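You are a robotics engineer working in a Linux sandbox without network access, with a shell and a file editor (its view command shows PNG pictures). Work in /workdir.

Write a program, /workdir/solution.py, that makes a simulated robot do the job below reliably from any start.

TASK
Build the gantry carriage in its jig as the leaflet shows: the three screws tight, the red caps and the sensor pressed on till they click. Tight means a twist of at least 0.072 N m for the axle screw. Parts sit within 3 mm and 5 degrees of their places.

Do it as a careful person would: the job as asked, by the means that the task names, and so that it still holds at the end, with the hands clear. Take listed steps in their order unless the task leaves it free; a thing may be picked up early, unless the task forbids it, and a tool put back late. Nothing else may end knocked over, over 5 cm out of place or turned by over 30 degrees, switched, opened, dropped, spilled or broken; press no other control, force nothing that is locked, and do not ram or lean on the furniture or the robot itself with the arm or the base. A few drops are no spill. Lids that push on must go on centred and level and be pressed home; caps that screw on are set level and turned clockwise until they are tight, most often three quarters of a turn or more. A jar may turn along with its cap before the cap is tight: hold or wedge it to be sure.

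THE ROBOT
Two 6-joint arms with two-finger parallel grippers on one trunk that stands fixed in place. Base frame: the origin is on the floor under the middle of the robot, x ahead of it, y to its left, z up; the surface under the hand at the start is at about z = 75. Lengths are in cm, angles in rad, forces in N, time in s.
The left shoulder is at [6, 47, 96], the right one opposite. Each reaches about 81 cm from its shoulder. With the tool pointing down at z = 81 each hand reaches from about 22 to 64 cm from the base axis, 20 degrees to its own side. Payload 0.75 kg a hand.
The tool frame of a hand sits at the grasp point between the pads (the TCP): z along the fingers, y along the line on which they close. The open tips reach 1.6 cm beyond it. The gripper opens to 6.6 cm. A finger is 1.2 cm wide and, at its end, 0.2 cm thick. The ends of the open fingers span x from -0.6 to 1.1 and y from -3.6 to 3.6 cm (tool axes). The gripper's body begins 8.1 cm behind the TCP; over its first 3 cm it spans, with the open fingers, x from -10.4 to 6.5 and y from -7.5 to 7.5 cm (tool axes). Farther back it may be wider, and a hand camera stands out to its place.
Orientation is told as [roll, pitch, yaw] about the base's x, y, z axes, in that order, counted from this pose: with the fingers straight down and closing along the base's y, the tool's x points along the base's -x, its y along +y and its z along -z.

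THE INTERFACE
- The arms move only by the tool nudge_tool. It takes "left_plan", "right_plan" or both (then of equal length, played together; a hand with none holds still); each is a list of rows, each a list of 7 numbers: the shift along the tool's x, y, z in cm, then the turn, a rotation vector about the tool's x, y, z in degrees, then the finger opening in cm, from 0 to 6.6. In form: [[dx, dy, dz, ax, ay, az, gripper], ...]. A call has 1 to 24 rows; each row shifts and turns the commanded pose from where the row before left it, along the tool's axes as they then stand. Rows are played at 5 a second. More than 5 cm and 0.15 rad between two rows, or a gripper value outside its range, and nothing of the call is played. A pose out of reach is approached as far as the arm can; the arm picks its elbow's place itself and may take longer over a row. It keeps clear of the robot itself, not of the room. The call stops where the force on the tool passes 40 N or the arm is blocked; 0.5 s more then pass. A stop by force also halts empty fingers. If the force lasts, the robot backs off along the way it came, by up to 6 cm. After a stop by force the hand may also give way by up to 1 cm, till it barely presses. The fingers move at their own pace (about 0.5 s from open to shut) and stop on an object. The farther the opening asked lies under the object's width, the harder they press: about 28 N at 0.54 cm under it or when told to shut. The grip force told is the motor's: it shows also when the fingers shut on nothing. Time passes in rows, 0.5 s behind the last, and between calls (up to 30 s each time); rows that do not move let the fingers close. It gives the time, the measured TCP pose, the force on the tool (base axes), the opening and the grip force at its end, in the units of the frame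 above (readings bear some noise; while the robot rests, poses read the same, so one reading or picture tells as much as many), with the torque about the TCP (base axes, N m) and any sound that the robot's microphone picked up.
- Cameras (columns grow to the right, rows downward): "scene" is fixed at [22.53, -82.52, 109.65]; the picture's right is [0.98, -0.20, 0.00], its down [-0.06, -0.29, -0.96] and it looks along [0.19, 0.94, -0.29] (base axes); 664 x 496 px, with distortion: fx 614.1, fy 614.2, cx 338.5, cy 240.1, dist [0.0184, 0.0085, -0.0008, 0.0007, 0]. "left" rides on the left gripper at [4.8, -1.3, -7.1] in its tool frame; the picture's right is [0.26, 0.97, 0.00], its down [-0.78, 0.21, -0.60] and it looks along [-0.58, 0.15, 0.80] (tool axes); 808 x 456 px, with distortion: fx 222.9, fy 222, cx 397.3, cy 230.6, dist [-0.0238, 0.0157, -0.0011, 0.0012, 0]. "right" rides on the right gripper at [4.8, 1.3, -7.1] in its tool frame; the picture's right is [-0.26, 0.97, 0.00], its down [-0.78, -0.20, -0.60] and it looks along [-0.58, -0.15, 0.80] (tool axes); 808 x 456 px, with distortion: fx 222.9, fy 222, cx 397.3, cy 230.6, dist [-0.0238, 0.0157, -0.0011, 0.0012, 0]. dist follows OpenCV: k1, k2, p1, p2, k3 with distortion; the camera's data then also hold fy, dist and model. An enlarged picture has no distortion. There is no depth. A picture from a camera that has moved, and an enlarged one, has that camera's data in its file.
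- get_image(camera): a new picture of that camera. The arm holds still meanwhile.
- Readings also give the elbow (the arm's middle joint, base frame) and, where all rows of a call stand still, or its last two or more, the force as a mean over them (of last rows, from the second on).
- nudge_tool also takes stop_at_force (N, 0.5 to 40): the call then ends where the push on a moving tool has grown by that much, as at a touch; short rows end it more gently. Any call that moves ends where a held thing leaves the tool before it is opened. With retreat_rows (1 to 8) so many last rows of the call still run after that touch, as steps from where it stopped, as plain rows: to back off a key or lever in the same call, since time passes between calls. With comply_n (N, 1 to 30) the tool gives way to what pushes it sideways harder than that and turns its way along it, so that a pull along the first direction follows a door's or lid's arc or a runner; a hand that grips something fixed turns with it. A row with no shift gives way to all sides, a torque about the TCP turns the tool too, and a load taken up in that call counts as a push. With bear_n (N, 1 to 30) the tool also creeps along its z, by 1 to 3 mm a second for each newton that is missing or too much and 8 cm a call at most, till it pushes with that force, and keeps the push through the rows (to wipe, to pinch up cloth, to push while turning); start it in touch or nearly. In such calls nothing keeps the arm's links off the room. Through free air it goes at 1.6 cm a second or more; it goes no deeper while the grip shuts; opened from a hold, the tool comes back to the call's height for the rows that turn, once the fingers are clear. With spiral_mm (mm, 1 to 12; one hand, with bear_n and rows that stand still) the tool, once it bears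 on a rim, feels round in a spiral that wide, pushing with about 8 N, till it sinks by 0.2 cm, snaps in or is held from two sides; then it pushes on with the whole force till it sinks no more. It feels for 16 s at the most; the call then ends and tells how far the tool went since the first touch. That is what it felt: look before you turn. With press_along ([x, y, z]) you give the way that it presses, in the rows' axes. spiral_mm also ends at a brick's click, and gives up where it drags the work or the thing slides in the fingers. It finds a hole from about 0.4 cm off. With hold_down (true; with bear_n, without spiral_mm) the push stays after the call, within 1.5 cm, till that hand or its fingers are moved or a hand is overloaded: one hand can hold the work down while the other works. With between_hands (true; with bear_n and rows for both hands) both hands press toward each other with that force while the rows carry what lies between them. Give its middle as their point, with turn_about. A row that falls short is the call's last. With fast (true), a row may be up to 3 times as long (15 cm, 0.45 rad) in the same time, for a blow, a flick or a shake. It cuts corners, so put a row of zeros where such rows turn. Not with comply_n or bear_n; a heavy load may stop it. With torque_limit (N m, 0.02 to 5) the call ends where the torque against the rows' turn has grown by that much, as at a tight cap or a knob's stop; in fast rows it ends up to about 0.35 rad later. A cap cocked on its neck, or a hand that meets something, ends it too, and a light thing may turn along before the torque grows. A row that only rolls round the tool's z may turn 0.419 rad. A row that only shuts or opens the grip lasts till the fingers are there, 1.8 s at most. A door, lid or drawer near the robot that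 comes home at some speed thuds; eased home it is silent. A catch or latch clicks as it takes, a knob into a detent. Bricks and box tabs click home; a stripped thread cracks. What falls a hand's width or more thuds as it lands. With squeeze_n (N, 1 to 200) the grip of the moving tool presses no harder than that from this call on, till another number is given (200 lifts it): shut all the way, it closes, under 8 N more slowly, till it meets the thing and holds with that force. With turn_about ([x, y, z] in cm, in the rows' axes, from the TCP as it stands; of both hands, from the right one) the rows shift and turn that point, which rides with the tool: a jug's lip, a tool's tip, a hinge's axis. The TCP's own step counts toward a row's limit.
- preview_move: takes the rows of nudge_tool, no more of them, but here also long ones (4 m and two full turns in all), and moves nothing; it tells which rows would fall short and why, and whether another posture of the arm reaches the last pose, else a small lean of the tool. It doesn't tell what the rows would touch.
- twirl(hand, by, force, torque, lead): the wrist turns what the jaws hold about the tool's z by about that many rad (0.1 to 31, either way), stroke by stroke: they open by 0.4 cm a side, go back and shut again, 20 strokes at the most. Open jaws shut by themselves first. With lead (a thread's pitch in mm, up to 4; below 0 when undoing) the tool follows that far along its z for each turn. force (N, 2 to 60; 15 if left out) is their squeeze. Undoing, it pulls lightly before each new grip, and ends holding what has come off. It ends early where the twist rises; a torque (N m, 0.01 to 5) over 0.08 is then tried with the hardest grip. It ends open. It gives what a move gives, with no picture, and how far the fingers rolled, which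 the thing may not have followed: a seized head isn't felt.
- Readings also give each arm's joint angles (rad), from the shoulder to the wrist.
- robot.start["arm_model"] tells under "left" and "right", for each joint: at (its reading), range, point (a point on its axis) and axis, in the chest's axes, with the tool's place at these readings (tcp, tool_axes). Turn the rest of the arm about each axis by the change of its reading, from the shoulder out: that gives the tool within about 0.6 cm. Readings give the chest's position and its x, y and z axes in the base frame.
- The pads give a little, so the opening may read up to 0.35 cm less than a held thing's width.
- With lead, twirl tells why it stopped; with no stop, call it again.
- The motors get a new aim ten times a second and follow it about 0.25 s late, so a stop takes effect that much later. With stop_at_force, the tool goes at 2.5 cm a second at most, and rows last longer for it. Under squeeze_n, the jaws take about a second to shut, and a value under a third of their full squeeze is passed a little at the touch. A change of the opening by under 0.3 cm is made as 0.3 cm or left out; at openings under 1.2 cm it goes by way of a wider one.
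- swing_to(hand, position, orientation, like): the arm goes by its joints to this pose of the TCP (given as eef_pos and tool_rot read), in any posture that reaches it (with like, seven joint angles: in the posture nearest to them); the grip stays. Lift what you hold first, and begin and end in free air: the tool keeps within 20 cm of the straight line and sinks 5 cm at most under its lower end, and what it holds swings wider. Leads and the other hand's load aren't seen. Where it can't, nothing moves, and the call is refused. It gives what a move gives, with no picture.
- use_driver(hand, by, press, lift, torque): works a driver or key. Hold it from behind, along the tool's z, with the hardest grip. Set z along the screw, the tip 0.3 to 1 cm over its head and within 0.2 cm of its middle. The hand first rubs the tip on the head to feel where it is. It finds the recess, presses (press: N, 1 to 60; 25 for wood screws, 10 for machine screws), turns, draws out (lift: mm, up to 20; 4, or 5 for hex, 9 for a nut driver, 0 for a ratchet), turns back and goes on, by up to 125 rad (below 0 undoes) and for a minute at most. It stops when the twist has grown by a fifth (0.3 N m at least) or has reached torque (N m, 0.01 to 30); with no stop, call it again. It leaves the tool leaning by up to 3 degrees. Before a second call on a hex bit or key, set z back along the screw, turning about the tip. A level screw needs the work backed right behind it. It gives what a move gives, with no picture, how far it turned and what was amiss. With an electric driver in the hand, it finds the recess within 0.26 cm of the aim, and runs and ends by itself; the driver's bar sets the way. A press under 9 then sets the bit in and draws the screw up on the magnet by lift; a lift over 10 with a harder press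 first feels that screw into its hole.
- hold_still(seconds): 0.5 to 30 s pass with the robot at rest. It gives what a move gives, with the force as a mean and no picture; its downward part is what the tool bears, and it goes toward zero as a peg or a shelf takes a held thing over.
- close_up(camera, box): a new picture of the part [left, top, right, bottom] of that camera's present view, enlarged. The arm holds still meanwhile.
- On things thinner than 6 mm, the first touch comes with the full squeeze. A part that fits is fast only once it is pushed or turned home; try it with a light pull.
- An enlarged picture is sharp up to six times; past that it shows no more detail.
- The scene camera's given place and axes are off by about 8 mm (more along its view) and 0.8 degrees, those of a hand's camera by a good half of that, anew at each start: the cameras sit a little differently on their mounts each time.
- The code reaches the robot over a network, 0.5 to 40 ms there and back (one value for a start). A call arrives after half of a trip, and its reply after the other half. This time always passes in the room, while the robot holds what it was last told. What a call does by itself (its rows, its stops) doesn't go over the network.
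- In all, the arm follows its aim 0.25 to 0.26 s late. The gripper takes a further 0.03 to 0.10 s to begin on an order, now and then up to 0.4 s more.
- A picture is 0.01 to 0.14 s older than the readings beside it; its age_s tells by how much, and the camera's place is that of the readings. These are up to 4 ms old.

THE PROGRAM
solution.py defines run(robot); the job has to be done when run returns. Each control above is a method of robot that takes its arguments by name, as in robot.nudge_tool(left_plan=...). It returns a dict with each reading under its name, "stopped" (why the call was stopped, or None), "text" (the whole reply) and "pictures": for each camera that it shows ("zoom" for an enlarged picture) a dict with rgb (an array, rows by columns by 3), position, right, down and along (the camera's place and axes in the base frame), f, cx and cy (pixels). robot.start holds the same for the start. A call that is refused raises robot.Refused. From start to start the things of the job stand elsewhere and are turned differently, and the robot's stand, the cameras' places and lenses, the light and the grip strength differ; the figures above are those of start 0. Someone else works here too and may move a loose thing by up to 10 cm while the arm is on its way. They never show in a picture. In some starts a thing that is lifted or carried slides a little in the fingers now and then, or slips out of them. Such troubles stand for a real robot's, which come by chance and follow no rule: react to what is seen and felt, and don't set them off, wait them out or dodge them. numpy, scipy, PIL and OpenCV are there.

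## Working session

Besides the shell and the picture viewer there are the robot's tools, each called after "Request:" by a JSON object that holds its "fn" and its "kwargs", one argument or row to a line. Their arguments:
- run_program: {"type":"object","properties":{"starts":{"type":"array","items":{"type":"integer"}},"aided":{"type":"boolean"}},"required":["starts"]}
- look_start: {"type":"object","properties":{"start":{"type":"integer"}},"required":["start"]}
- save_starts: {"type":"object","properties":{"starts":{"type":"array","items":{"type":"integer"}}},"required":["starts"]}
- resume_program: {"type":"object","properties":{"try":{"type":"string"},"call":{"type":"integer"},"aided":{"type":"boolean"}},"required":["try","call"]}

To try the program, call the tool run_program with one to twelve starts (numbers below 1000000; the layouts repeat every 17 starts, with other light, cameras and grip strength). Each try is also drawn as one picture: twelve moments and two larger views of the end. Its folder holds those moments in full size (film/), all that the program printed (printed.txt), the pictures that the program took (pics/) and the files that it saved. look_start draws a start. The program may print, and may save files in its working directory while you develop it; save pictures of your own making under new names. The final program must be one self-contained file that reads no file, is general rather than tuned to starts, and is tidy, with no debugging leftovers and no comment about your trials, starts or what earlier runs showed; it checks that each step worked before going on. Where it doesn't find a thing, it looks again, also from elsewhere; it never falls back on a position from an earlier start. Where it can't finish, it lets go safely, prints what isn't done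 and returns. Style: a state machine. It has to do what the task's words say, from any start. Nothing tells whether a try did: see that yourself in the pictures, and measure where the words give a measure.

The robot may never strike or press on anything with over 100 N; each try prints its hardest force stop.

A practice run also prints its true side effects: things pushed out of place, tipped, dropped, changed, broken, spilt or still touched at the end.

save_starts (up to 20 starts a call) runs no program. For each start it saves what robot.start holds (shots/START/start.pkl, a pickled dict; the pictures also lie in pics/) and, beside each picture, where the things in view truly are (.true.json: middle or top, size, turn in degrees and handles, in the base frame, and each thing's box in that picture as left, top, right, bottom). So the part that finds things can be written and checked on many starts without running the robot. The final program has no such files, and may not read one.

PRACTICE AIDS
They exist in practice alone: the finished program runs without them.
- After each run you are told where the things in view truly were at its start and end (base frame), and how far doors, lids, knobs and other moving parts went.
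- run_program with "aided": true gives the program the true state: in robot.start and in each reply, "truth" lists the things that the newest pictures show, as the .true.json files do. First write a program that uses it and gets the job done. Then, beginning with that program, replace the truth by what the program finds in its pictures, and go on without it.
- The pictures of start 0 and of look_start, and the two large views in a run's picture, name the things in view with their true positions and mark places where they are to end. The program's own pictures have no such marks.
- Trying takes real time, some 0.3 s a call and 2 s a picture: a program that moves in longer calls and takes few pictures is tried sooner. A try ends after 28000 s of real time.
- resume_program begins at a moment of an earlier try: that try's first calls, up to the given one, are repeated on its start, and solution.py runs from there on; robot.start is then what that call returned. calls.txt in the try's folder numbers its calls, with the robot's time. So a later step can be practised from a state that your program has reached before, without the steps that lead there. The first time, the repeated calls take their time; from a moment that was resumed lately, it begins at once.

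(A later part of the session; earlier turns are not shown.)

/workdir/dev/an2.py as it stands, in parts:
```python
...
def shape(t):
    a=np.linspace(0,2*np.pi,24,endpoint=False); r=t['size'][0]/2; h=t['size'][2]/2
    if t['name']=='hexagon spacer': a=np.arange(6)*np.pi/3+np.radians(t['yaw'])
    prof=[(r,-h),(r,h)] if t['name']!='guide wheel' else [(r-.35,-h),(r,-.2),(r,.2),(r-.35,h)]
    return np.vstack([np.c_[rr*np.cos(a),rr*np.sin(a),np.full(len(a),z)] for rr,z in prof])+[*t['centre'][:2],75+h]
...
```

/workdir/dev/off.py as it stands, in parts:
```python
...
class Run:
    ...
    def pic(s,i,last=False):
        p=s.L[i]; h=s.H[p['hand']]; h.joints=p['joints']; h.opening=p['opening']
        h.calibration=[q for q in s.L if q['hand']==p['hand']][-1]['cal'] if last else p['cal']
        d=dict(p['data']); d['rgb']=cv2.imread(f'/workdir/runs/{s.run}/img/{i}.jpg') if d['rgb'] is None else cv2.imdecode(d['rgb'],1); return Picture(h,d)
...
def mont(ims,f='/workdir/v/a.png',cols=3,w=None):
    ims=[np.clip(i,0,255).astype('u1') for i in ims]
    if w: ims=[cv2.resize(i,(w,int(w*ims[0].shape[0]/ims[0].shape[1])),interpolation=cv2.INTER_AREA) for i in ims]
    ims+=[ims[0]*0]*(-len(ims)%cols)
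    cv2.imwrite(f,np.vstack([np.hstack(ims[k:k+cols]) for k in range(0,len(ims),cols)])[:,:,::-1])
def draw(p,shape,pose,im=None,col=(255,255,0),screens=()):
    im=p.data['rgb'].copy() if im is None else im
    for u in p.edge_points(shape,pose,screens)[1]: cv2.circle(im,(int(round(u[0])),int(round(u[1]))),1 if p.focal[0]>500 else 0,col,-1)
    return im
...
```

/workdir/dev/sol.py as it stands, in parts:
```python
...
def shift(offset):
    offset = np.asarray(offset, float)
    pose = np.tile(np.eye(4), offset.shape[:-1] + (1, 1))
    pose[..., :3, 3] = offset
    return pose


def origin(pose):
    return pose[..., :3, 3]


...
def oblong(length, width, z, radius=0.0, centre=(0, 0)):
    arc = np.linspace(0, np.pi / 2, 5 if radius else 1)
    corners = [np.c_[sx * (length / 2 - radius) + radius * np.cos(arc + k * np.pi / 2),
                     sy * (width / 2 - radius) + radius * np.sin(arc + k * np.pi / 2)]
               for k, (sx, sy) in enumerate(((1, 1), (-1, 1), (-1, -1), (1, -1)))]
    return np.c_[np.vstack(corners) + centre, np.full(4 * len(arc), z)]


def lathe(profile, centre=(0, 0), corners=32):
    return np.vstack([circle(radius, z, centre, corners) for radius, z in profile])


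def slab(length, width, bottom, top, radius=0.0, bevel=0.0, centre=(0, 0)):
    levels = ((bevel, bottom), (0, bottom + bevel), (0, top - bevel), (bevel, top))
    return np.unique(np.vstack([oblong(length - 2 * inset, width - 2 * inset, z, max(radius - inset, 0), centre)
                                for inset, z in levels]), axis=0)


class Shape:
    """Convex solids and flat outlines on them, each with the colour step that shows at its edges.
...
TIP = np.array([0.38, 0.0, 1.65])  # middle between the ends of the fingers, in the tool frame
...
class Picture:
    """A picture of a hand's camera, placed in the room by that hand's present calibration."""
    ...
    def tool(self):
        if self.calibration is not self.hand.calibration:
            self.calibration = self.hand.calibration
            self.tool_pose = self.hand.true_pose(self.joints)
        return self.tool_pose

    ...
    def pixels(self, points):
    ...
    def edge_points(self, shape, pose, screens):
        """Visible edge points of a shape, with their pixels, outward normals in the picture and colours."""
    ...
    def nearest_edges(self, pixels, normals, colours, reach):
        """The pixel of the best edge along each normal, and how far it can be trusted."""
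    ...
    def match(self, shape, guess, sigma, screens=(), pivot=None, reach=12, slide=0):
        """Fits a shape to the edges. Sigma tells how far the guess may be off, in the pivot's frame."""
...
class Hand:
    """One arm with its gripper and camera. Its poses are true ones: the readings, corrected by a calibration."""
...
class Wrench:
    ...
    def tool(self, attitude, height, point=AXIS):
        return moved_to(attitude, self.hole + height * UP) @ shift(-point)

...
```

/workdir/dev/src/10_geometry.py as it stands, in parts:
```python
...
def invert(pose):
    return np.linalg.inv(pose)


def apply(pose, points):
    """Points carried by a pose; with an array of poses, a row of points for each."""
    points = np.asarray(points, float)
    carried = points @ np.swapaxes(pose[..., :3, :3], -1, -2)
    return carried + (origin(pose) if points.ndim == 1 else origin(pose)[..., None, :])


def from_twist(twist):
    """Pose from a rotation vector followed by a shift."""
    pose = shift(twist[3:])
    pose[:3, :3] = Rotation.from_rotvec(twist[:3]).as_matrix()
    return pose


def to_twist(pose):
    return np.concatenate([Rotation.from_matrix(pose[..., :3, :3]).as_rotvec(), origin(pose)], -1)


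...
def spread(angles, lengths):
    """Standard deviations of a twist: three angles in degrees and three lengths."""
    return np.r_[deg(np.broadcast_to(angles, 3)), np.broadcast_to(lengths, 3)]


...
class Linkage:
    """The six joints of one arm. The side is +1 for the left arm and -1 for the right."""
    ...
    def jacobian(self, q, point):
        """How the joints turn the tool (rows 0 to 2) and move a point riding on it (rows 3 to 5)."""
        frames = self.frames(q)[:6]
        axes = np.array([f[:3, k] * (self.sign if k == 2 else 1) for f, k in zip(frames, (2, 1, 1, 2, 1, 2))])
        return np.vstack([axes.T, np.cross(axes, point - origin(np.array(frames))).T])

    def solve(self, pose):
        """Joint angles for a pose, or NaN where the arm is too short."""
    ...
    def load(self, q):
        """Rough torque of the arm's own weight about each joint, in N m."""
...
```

View /workdir/v/a.png

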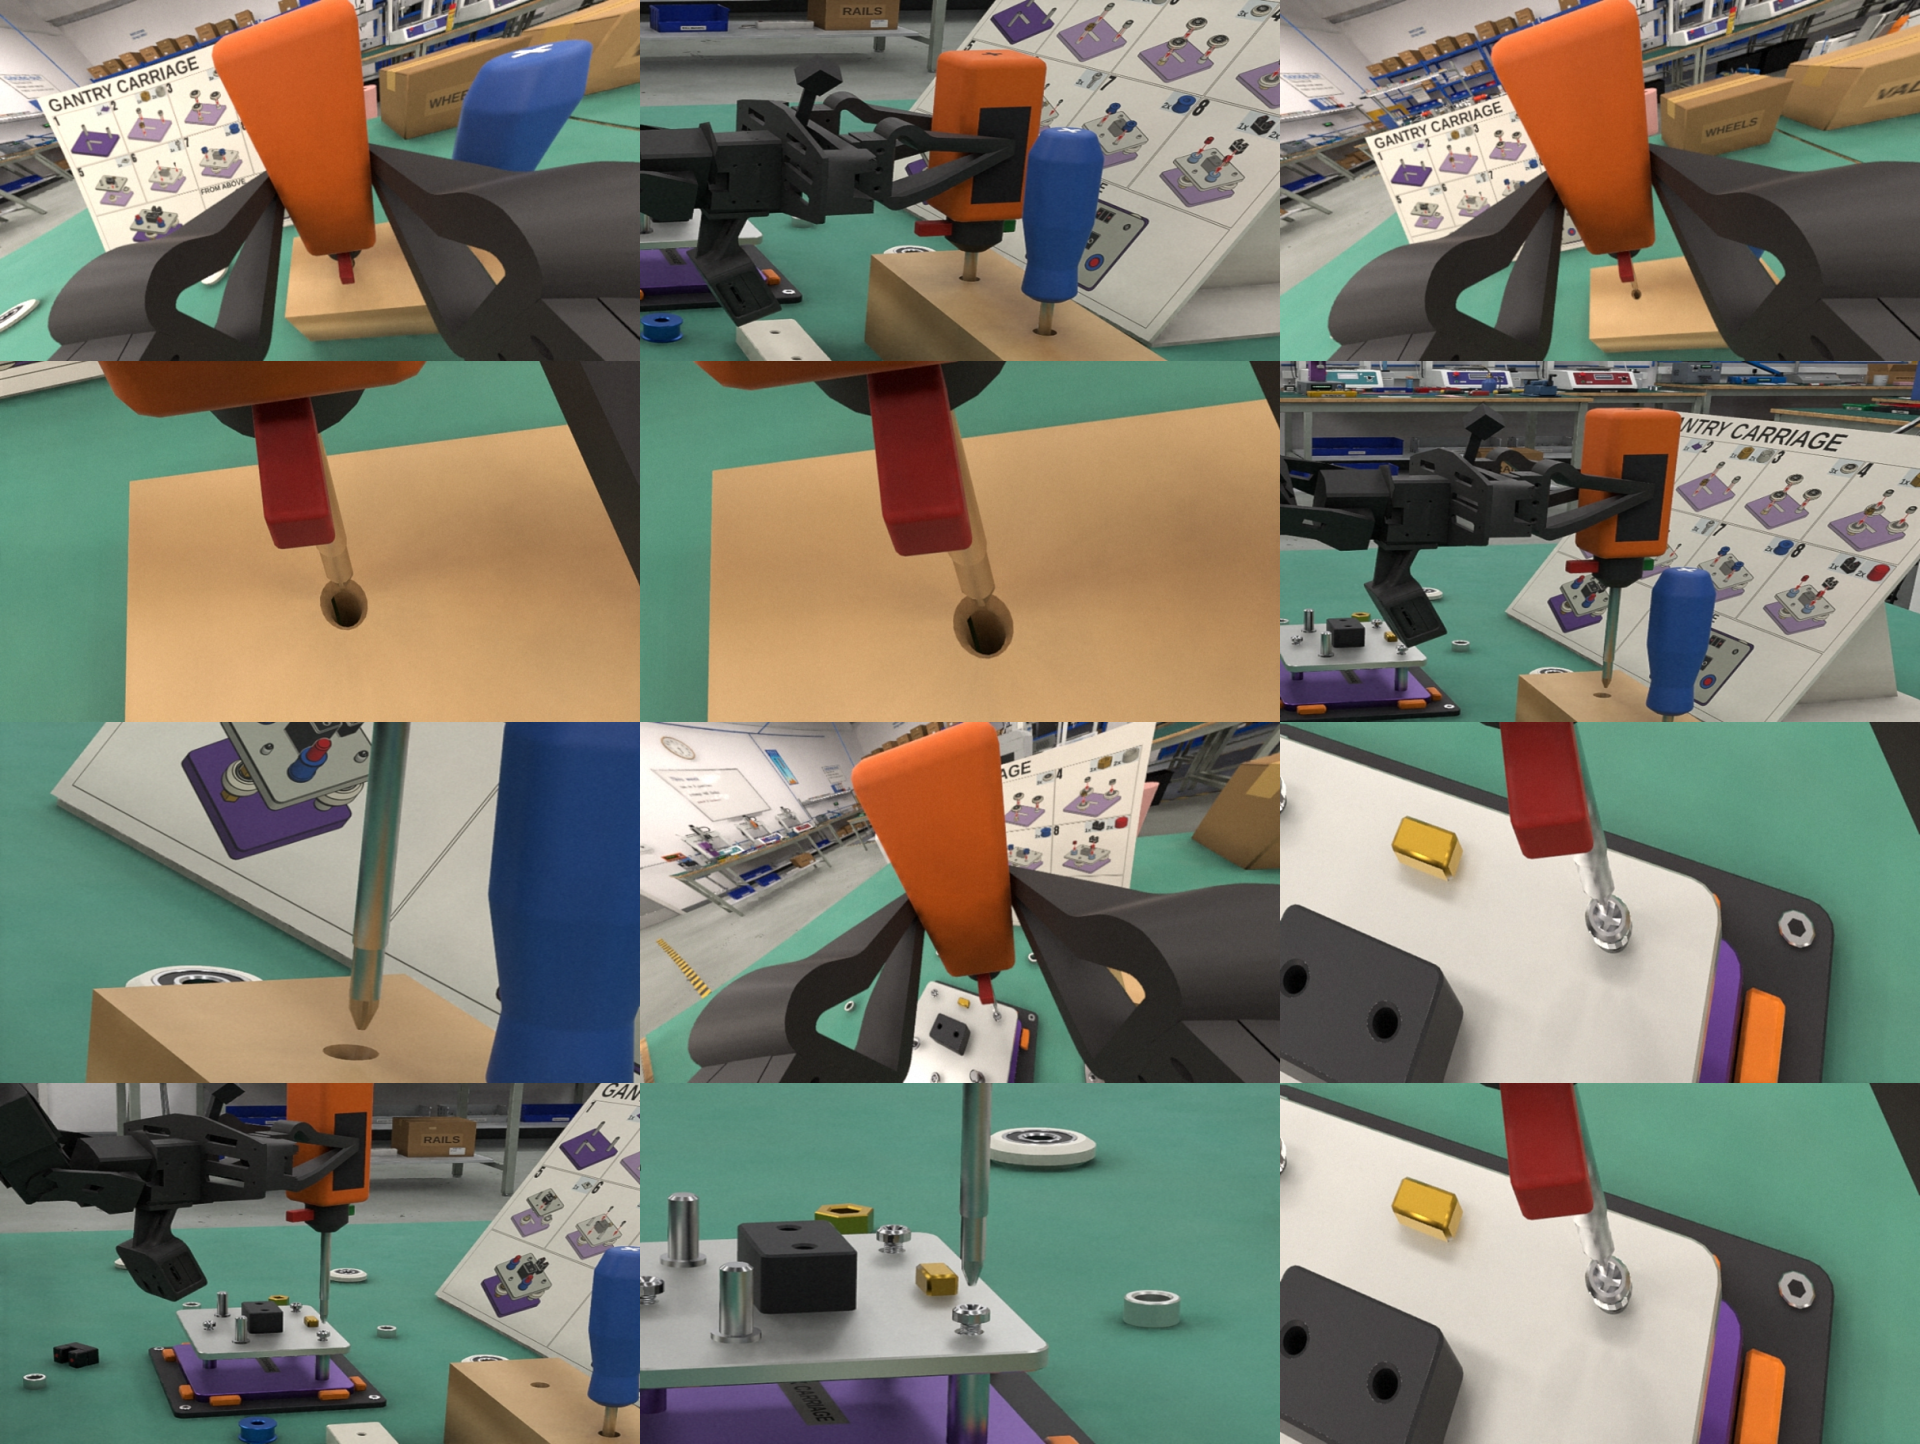

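```bash
cd /workdir/dev; python3 - <<'E'
from off import *
R=Run('056_start0')
a=cv2.imread('/workdir/runs/056_start0/s2.png')[:,:,::-1]; b=cv2.imread('/workdir/runs/056_start0/s3.png')[:,:,::-1]; print(a.shape,b.shape)
for n in ('s2','s3','s1'):
    d=pickle.load(open(f'/workdir/runs/056_start0/{n}.pkl','rb')); print({k:v for k,v in d.items() if k!='rgb'})
a=cv2.resize(a[30:480,250:500],None,fx=2.6,fy=2.6,interpolation=cv2.INTER_CUBIC); b=cv2.resize(b[:,250:480],None,fx=2.36,fy=2.36,interpolation=cv2.INTER_CUBIC)[:a.shape[0]]
c=cv2.resize(R.pic(6).data['rgb'][:330,260:520],None,fx=3.55,fy=3.55,interpolation=cv2.INTER_CUBIC)[:a.shape[0]]
cv2.imwrite('/workdir/v/a.png',np.hstack([a,b,c])[:,:,::-1])
E
```

```text
(498, 664, 3) (498, 664, 3)
{'position': array([ 22.53, -82.52, 109.65]), 'right': array([ 0.98, -0.2 ,  0.  ]), 'down': array([-0.06, -0.29, -0.96]), 'along': array([ 0.19,  0.94, -0.29]), 'f': 1178.2, 'cx': 66.2, 'cy': 348.4, 'age_s': 0.091}
{'position': array([ 22.53, -82.52, 109.65]), 'right': array([ 0.98, -0.2 ,  0.  ]), 'down': array([-0.06, -0.29, -0.96]), 'along': array([ 0.19,  0.94, -0.29]), 'f': 3641.0, 'cx': -464.2, 'cy': 107.3, 'age_s': 0.064}
{'position': array([ 22.53, -82.52, 109.65]), 'right': array([ 0.98, -0.2 ,  0.  ]), 'down': array([-0.06, -0.29, -0.96]), 'along': array([ 0.19,  0.94, -0.29]), 'f': 1391.4, 'cx': 25.4, 'cy': 251.2, 'age_s': 0.054}
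```

View /workdir/v/a.png

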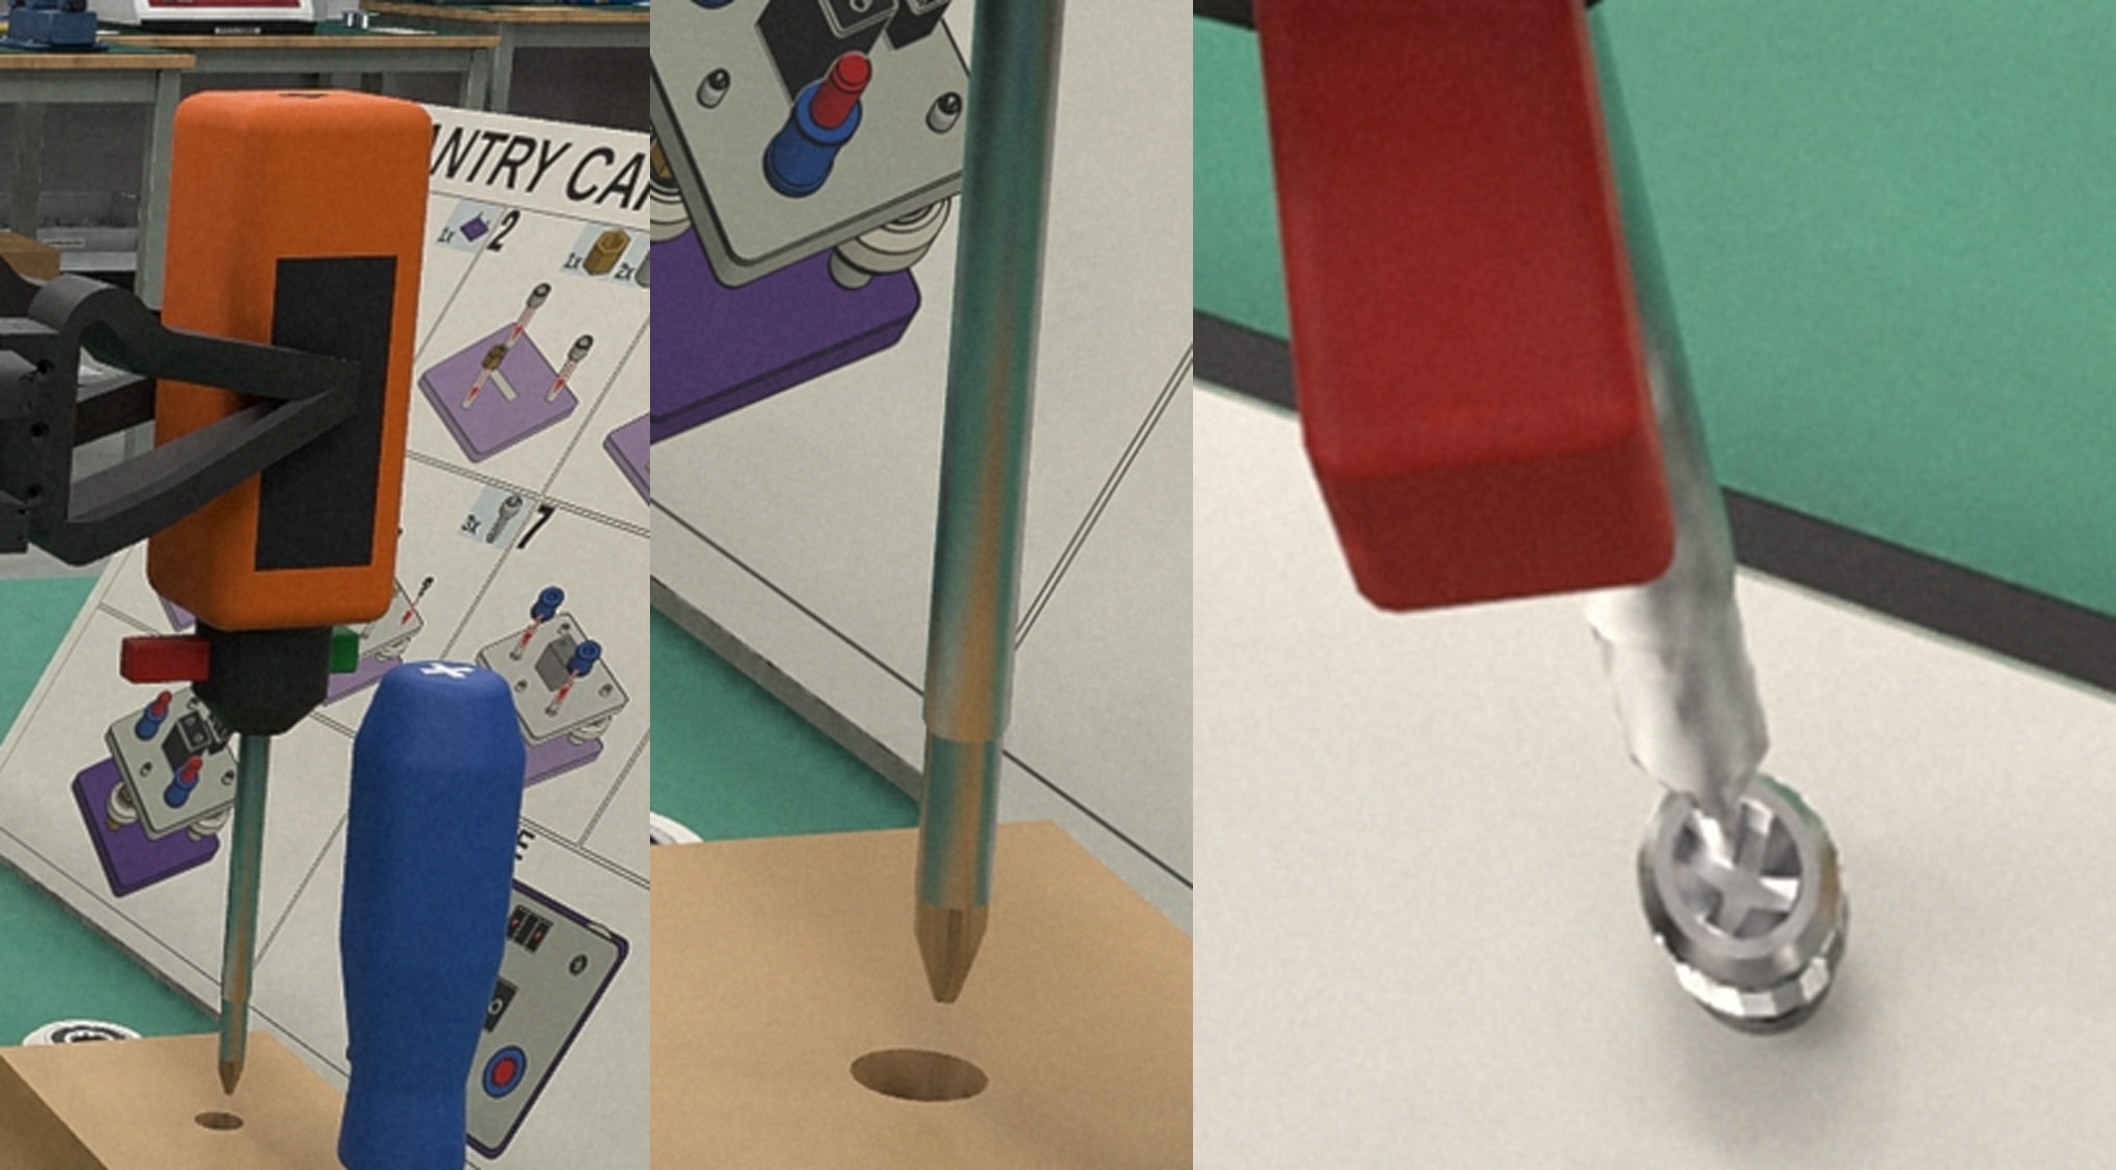

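```bash
cd /workdir/dev; cat > t53.py <<'E'
from off import *
import sol
class Fixed(Picture):
    def __init__(s,f):
        d=pickle.load(open(f,'rb')); 
        class H: joints=0; opening=0
        Picture.__init__(s,H,d); R=np.c_[d['right'],d['down'],d['along']]; u,_,v=np.linalg.svd(R); s.cam=shift(d['position']); s.cam[:3,:3]=u@v
    camera=property(lambda s:s.cam)
def rounded(l,w,b,t,r,n=4):
    return np.unique(np.vstack([oblong(l-2*r*(1-np.cos(a)),w-2*r*(1-np.cos(a)),z,max(r*np.cos(a),1e-3)) for a in np.linspace(0,np.pi/2,n) for z in (b+r-r*np.sin(a),t-r+r*np.sin(a))]).round(5),axis=0)
names='l w b t r cr cz cr2 cz2 x0 x1 bw z0 z1 sr sz br bz tr'.split()
P0=np.array([4.0,4.3,10.9,21.9,0.5,1.4,9.3,0.55,8.3,-3.2,2.2,0.7,9.6,10.4,0.32,2.1,0.29,0.75,0.07])
def shape(P):
    l,w,b,t,r,cr,cz,cr2,cz2,x0,x1,bw,z0,z1,sr,sz,br,bz,tr=P
    return Shape([(rounded(l,w,b,t,r),'warm'),(lathe([(cr2,cz2),(cr,cz),(cr,b+.1)]),'dark'),(slab(-x0,bw,z0,z1,0,.04,(x0/2,0)),'red'),
      (lathe([(sr,sz),(sr,cz2+.1)]),'any'),(lathe([(tr,0),(br,bz),(br,sz+.1)]),'any')],plain=False)
if __name__=='__main__':
    S=Fixed('/workdir/runs/056_start0/s2.pkl')
    def onaxis(u):
        d=S.cam[:3,:3]@np.r_[(np.array(u)/2.6+[250,30]-S.centre)/S.focal,1]; e=origin(S.cam); return e+d*(-20-e[1])/d[1]
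    for u in ((305,96),(265,612),(258,692),(255,733),(235,1000),(231,1062),(229,1094),(219,1121),(125,640),(125,680),(355,632)): print(u,onaxis(u)-onaxis((229,1094)))
    print(onaxis((219,1121)))
E
python3 t53.py
```

```text
(305, 96) [ 0.08  0.   22.94]
(265, 612) [ 0.02  0.   11.64]
(258, 692) [-0.01  0.    9.79]
(255, 733) [-0.01  0.    8.82]
(235, 1000) [-0.02  0.    2.36]
(231, 1062) [-0.01  0.    0.81]
(229, 1094) [0. 0. 0.]
(219, 1121) [-0.2   0.   -0.67]
(125, 640) [-3.29  0.   11.15]
(125, 680) [-3.23  0.   10.23]
(355, 632) [ 2.25  0.   11.07]
[ 52.14 -20.    81.77]
```

```bash
cd /workdir/dev; cat > t54.py <<'E'
from t53 import *
P=np.array([4.1,4.2,11.45,22.75,0.5,1.45,9.75,0.6,8.75,-3.2,2.2,0.7,10.1,11.0,0.32,2.35,0.29,0.8,0.06])
R=Run('056_start0'); R5=Run('055_start0')
hold=np.eye(4); hold[:3,:3]=[[0,0,1],[0,-1,0],[1,0,0]]; hold[:3,3]=[TIP[0]-16.8,0,TIP[2]-0.6]
views=[]  # (pictures, pose)
def pic(R,i):
    import copy; p=R.pic(i); p.hand=copy.copy(p.hand); p.tool; return p
for idx in ((2,3,4),(5,6)):
    ps=[pic(R,i) for i in idx]; views.append([ps,ps[0].tool@hold])
for idx in ((0,1,2),(3,4,5)):
    views.append([[pic(R5,i) for i in idx],shift([51.2,-20.1,75.3])])
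views.append([[Fixed(f'/workdir/runs/056_start0/{n}.pkl') for n in('s2','s3')],shift([52.34,-20,82.44])])
views.append([[Fixed(f'/workdir/runs/056_start0/{n}.pkl') for n in('s4','s5')],shift([43.9,-3.4,81.4])])
def screens(p,k):
    sc=[] if isinstance(p,Fixed) else p.screens()
    return sc+[(Shape([(slab(6.9,19,0,7),None)]),shift([51.4,-24.3,75]),0.1)]*(k in(2,3))
sh=shape(P)
for k,v in enumerate(views):
    for it in range(2):
        m=v[0][0].match(sh,v[1],spread(2,0.6),screens=screens(v[0][0],k),slide=25,reach=10,pivot=v[1]@shift(16*UP)); v[1]=m.pose
    print(k,m.score,origin(m.pose))
def joint(P,reach):
    sh=shape(P); rows=[]
    n=len(P)+6*len(views); H=np.diag(np.r_[np.full(len(P),1/.3**2),np.tile(spread(5,1)**-2,len(views))]); g=np.zeros(n)
    dsh=[shape(P+2e-3*np.eye(len(P))[j]) for j in range(len(P))]
    for k,(ps,pose) in enumerate(views):
        for p in ps:
            pts,pix,nor,col=p.edge_points(sh,pose,screens(p,k))
            if len(pts)<5: continue
            tg,tr=p.nearest_edges(pix,nor,col,reach); miss=((tg-pix)*nor).sum(1); w=tr*np.maximum(1-(miss/reach)**2,0)**2
            J=np.zeros((len(pts),n))
            for j in range(6): J[:,len(P)+6*k+j]=1e4*((p.pixels(apply(pose@from_twist(1e-4*np.eye(6)[j]),pts))-pix)*nor).sum(1)
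            # support-function derivative: the move of each edge point along its 3d normal
            eye=apply(invert(pose),origin(p.camera)); e=1e-3
            grad=np.stack([((p.pixels(apply(pose,pts+e*a))-pix)*nor).sum(1)/e for a in np.eye(3)],1)
            own=np.argmin([abs((pts@pl[:,:3].T+pl[:,3]).max(1)) for pl in sh.planes],0)
            for j in range(len(P)):
                for si in range(len(sh.solids)):
                    q=own==si; J[q,j]=((dsh[j].solids[si]@grad[q].T).max(0)-(sh.solids[si]@grad[q].T).max(0))/2e-3
            H+=(J.T*w)@J; g+=J.T@(w*miss); rows.append('%.2f'%np.sqrt((w*miss**2).sum()/w.sum()))
    H[1,1]+=1e6; g[1]+=1e6*(4.2-P[1])
    d=np.linalg.solve(H,g)
    for k,v in enumerate(views): v[1]=v[1]@from_twist(d[len(P)+6*k:][:6])
    print(rows); return P+d[:len(P)]
for reach in (14,10,8,6,5,4,3,3): P=joint(P,reach)
print(dict(zip(names,P.round(3).tolist())))
for k,v in enumerate(views): print(k,origin(v[1]),np.degrees(to_twist(v[1])[:3]), to_twist(invert(hold)@invert(v[0][0].tool)@v[1])*np.r_[[57.3]*3,1,1,1] if k<2 else '')
sh=shape(P); mont([cv2.resize(draw(p,sh,v[1],screens=screens(p,k)),(808,456)) for k,v in enumerate(views) for p in v[0][:2]],cols=3,w=660)
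E
python3 t54.py
```

```text
0 0.8629441624365483 [ 51.47 -20.05  82.53]
1 0.7910447761194029 [42.91 -3.37 81.55]
2 0.9565217391304348 [ 52.5  -20.01  74.97]
3 0.8656716417910447 [ 51.92 -19.97  75.1 ]
4 0.8531746031746031 [ 51.88 -20.86  82.76]
5 0.5771144278606966 [42.98 -4.05 82.19]
['1.12', '3.48', '4.27', '1.06', '4.26', '0.49', '2.62', '3.46', '1.08', '2.89', '3.69', '1.16', '1.68', '2.56', '1.98']
['1.22', '0.95', '0.99', '1.17', '1.47', '0.84', '0.67', '0.85', '0.92', '0.80', '1.17', '0.68', '0.90', '1.85', '1.64']
['1.22', '0.89', '0.81', '1.05', '0.98', '0.75', '0.29', '0.49', '0.91', '0.45', '0.75', '0.61', '0.73', '1.10', '1.27']
['1.11', '0.70', '0.68', '0.88', '0.78', '0.72', '0.27', '0.42', '0.88', '0.42', '0.63', '0.54', '0.58', '0.63', '1.15']
['0.99', '0.64', '0.63', '0.77', '0.69', '0.74', '0.23', '0.35', '0.84', '0.40', '0.58', '0.49', '0.59', '0.54', '1.06']
['0.81', '0.55', '0.58', '0.67', '0.62', '0.67', '0.24', '0.34', '0.75', '0.39', '0.48', '0.48', '0.50', '0.53', '0.90']
['0.60', '0.51', '0.51', '0.55', '0.55', '0.52', '0.22', '0.32', '0.55', '0.35', '0.38', '0.43', '0.40', '0.47', '0.61']
['0.60', '0.54', '0.53', '0.55', '0.51', '0.53', '0.24', '0.29', '0.51', '0.36', '0.37', '0.41', '0.44', '0.46', '0.49']
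{'l': 4.231, 'w': 4.2, 'b': 11.181, 't': 22.073, 'r': 0.62, 'cr': 1.448, 'cz': 9.372, 'cr2': 0.804, 'cz2': 8.635, 'x0': -3.085, 'x1': 2.2, 'bw': 0.785, 'z0': 9.78, 'z1': 10.713, 'sr': 0.337, 'sz': 2.333, 'br': 0.296, 'bz': 0.772, 'tr': 0.092}
0 [ 51.3  -20.11  82.91] [ 0.02 -0.41  0.17] [ 0.09 -1.12 -0.06  0.26  0.04  0.45]
1 [42.81 -3.46 81.95] [-0.06 -0.1  25.05] [ 0.07 -1.07  0.16  0.22  0.04  0.52]
2 [ 51.31 -20.07  75.76] [ 0.07 -0.5  -0.18] 
3 [ 51.28 -20.03  75.81] [-0.01 -0.36 -0.08] 
4 [ 51.14 -22.46  83.52] [-0.65  0.41 -0.65] 
5 [42.66 -5.59 82.74] [-0.26  0.39 26.06] 
```

View /workdir/v/a.png

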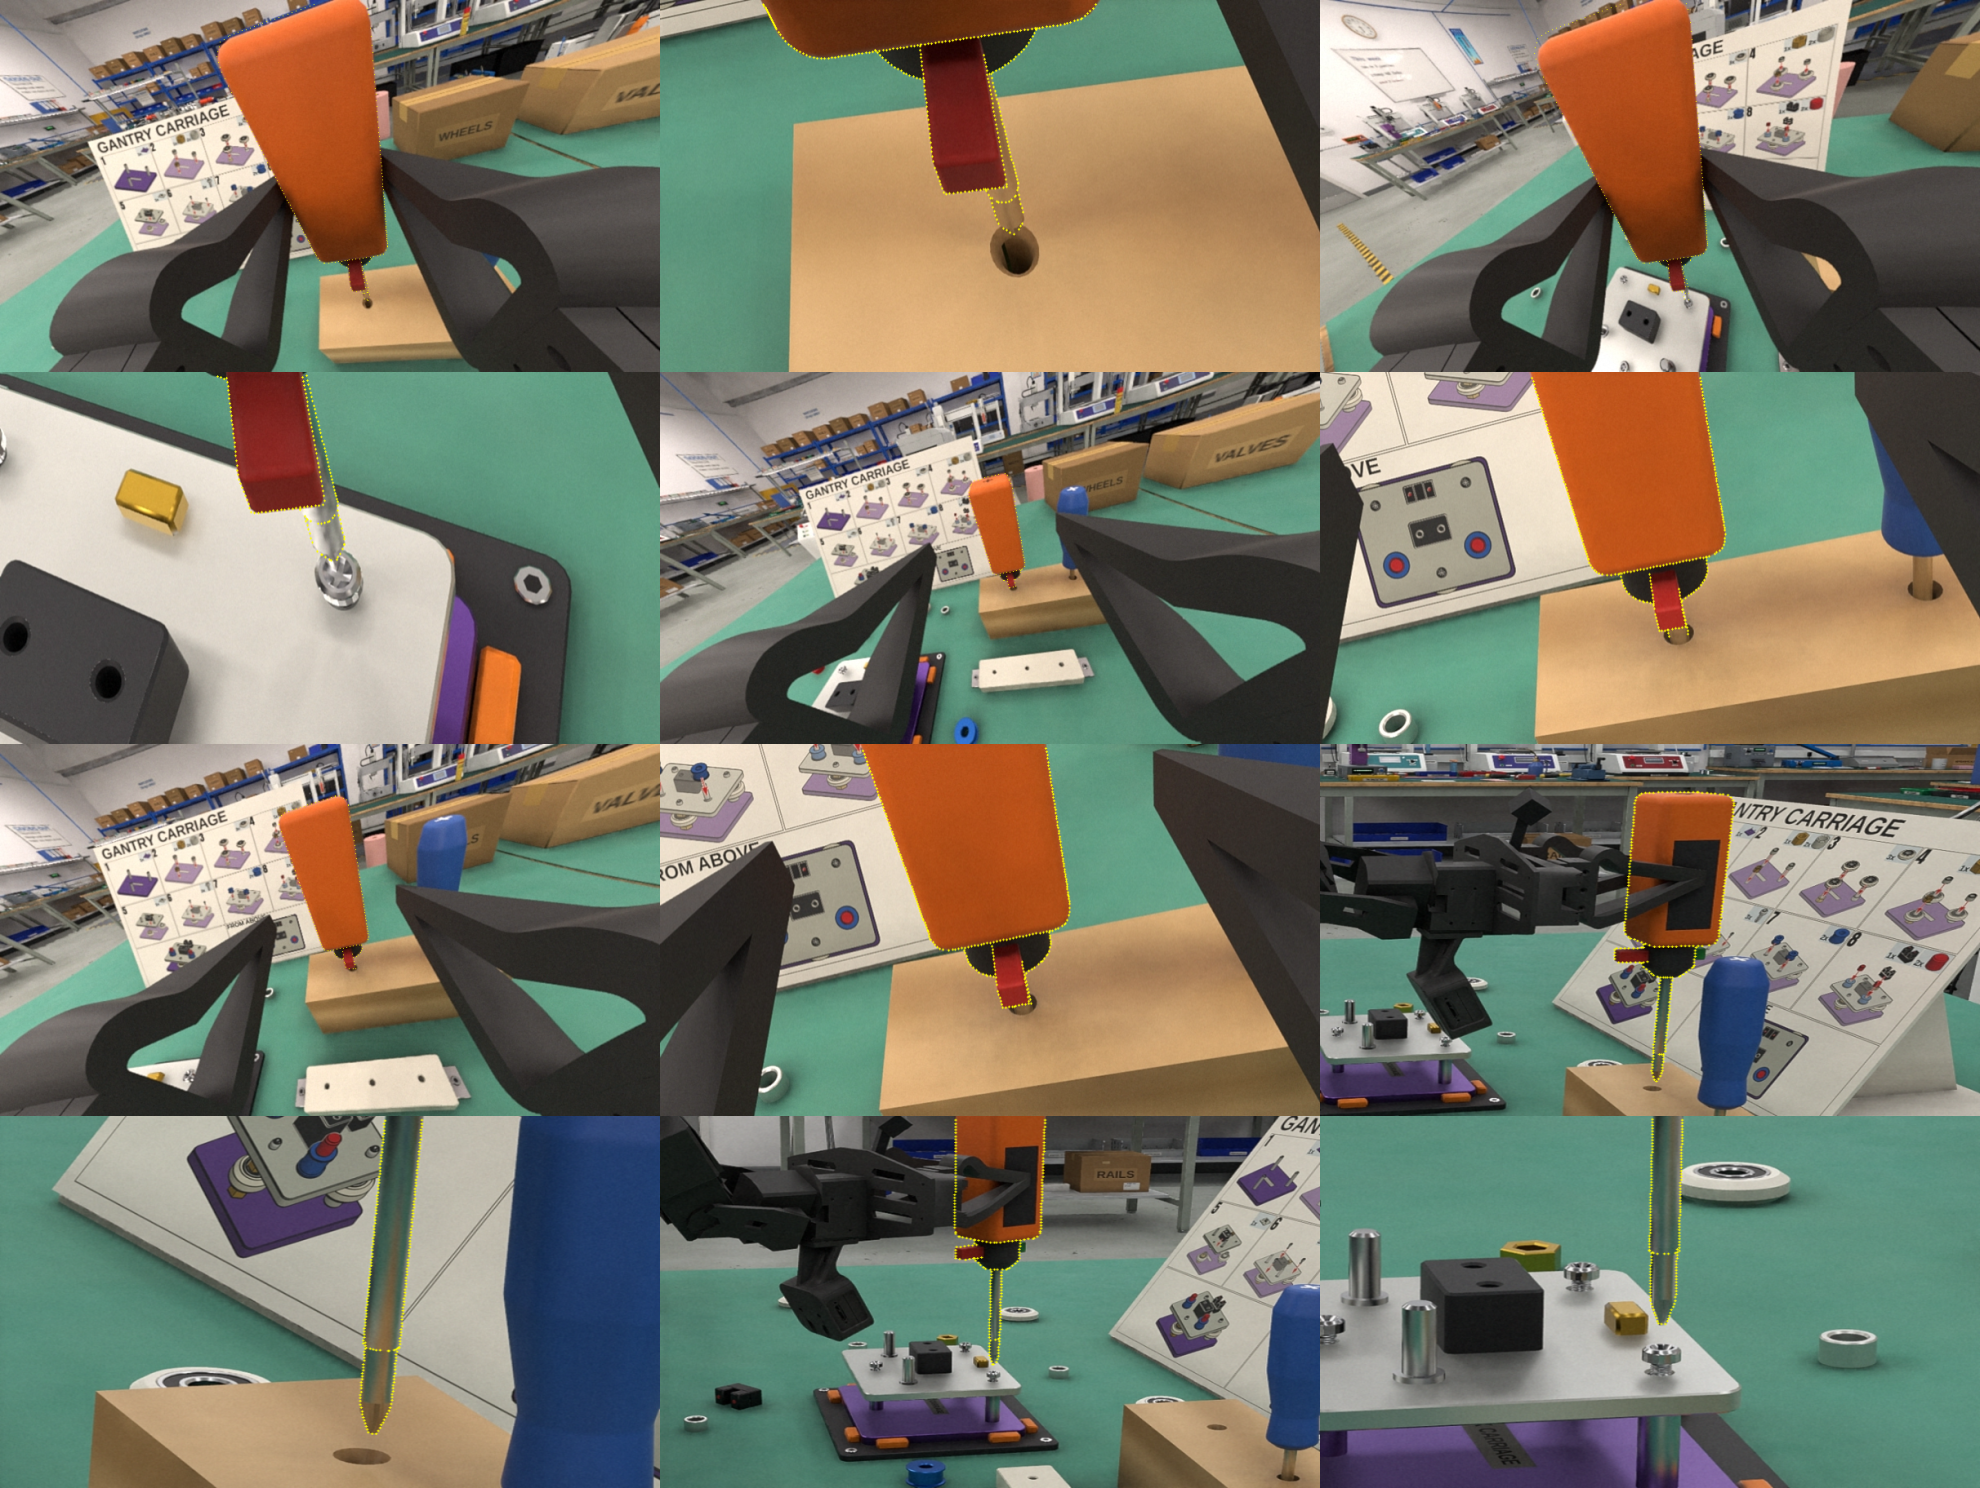

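```bash
cd /workdir/dev; python3 - <<'E'
from off import *
arm=Linkage(-1)
for f in pickle.load(open('/workdir/runs/056_start0/fr.pkl','rb')):
    if f['hand']=='right':
        J=arm.jacobian(f['after'],apply(arm.pose(f['after']),TIP))[5]/100
        print(f['push'],'err mrad',1e3*(f['want']-f['after']),'per N',1e3*Hand.COMPLIANCE*J,'N',((f['want']-f['after'])/(Hand.COMPLIANCE*J+1e-9))[1:5],f['force'])
E
grep -n "friction\|COMPLIANCE" src/*.py | grep -v "^src/40"
```

```text
None err mrad [ 0.9  -4.72  0.36  3.35 -6.36 -9.15] per N [ 0.   -2.24 -0.94 -1.17  2.91  0.  ] N [ 2.11 -0.39 -2.87 -2.19] [-2.9 -4.8  3.6]
None err mrad [-4.    0.07 -0.22 -3.74 -8.72 -2.91] per N [ 0.   -2.52 -1.11 -1.26  2.87  0.01] N [-0.03  0.2   2.97 -3.04] [-4.  -3.5  4.1]
None err mrad [-1.59 -0.41  2.61 -0.4  -2.74  1.29] per N [ 0.   -2.53 -1.11 -1.26  2.87  0.01] N [ 0.16 -2.34  0.32 -0.96] [-0.6 -1.2 -0.6]
0 err mrad [  0.72 -14.47   2.99  -3.76   3.5   -9.53] per N [ 0.   -2.53 -1.15 -1.34  2.83  0.01] N [ 5.72 -2.6   2.8   1.24] [  5.8   6.9 -10.6]
0 err mrad [  0.34 -13.49   0.92   3.75   5.54  -6.32] per N [ 0.   -2.53 -1.2  -1.45  2.78  0.01] N [ 5.33 -0.77 -2.59  1.99] [ 3.9  5.8 -9.7]
0 err mrad [ -0.65 -16.95  -0.41   2.56   0.78  -8.56] per N [ 0.   -2.53 -1.24 -1.56  2.71  0.01] N [ 6.7   0.33 -1.64  0.29] [-0.3  0.4 -8.8]
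0 err mrad [  2.27 -14.04  -6.09   6.77  -1.31 -13.26] per N [ 0.   -2.53 -1.29 -1.67  2.64  0.01] N [ 5.56  4.72 -4.06 -0.49] [-1.2 -0.7 -9.5]
None err mrad [-2.   -9.02 -6.65 -3.   -0.08 -4.62] per N [ 0.   -2.78 -1.4  -1.42  2.72  0.01] N [ 3.24  4.73  2.11 -0.03] [-0.8 -1.9  0.9]
src/75_wrench.py:38:        """Rolls the free hand to where a stroke begins, and notes what its wrist's own friction takes."""
```

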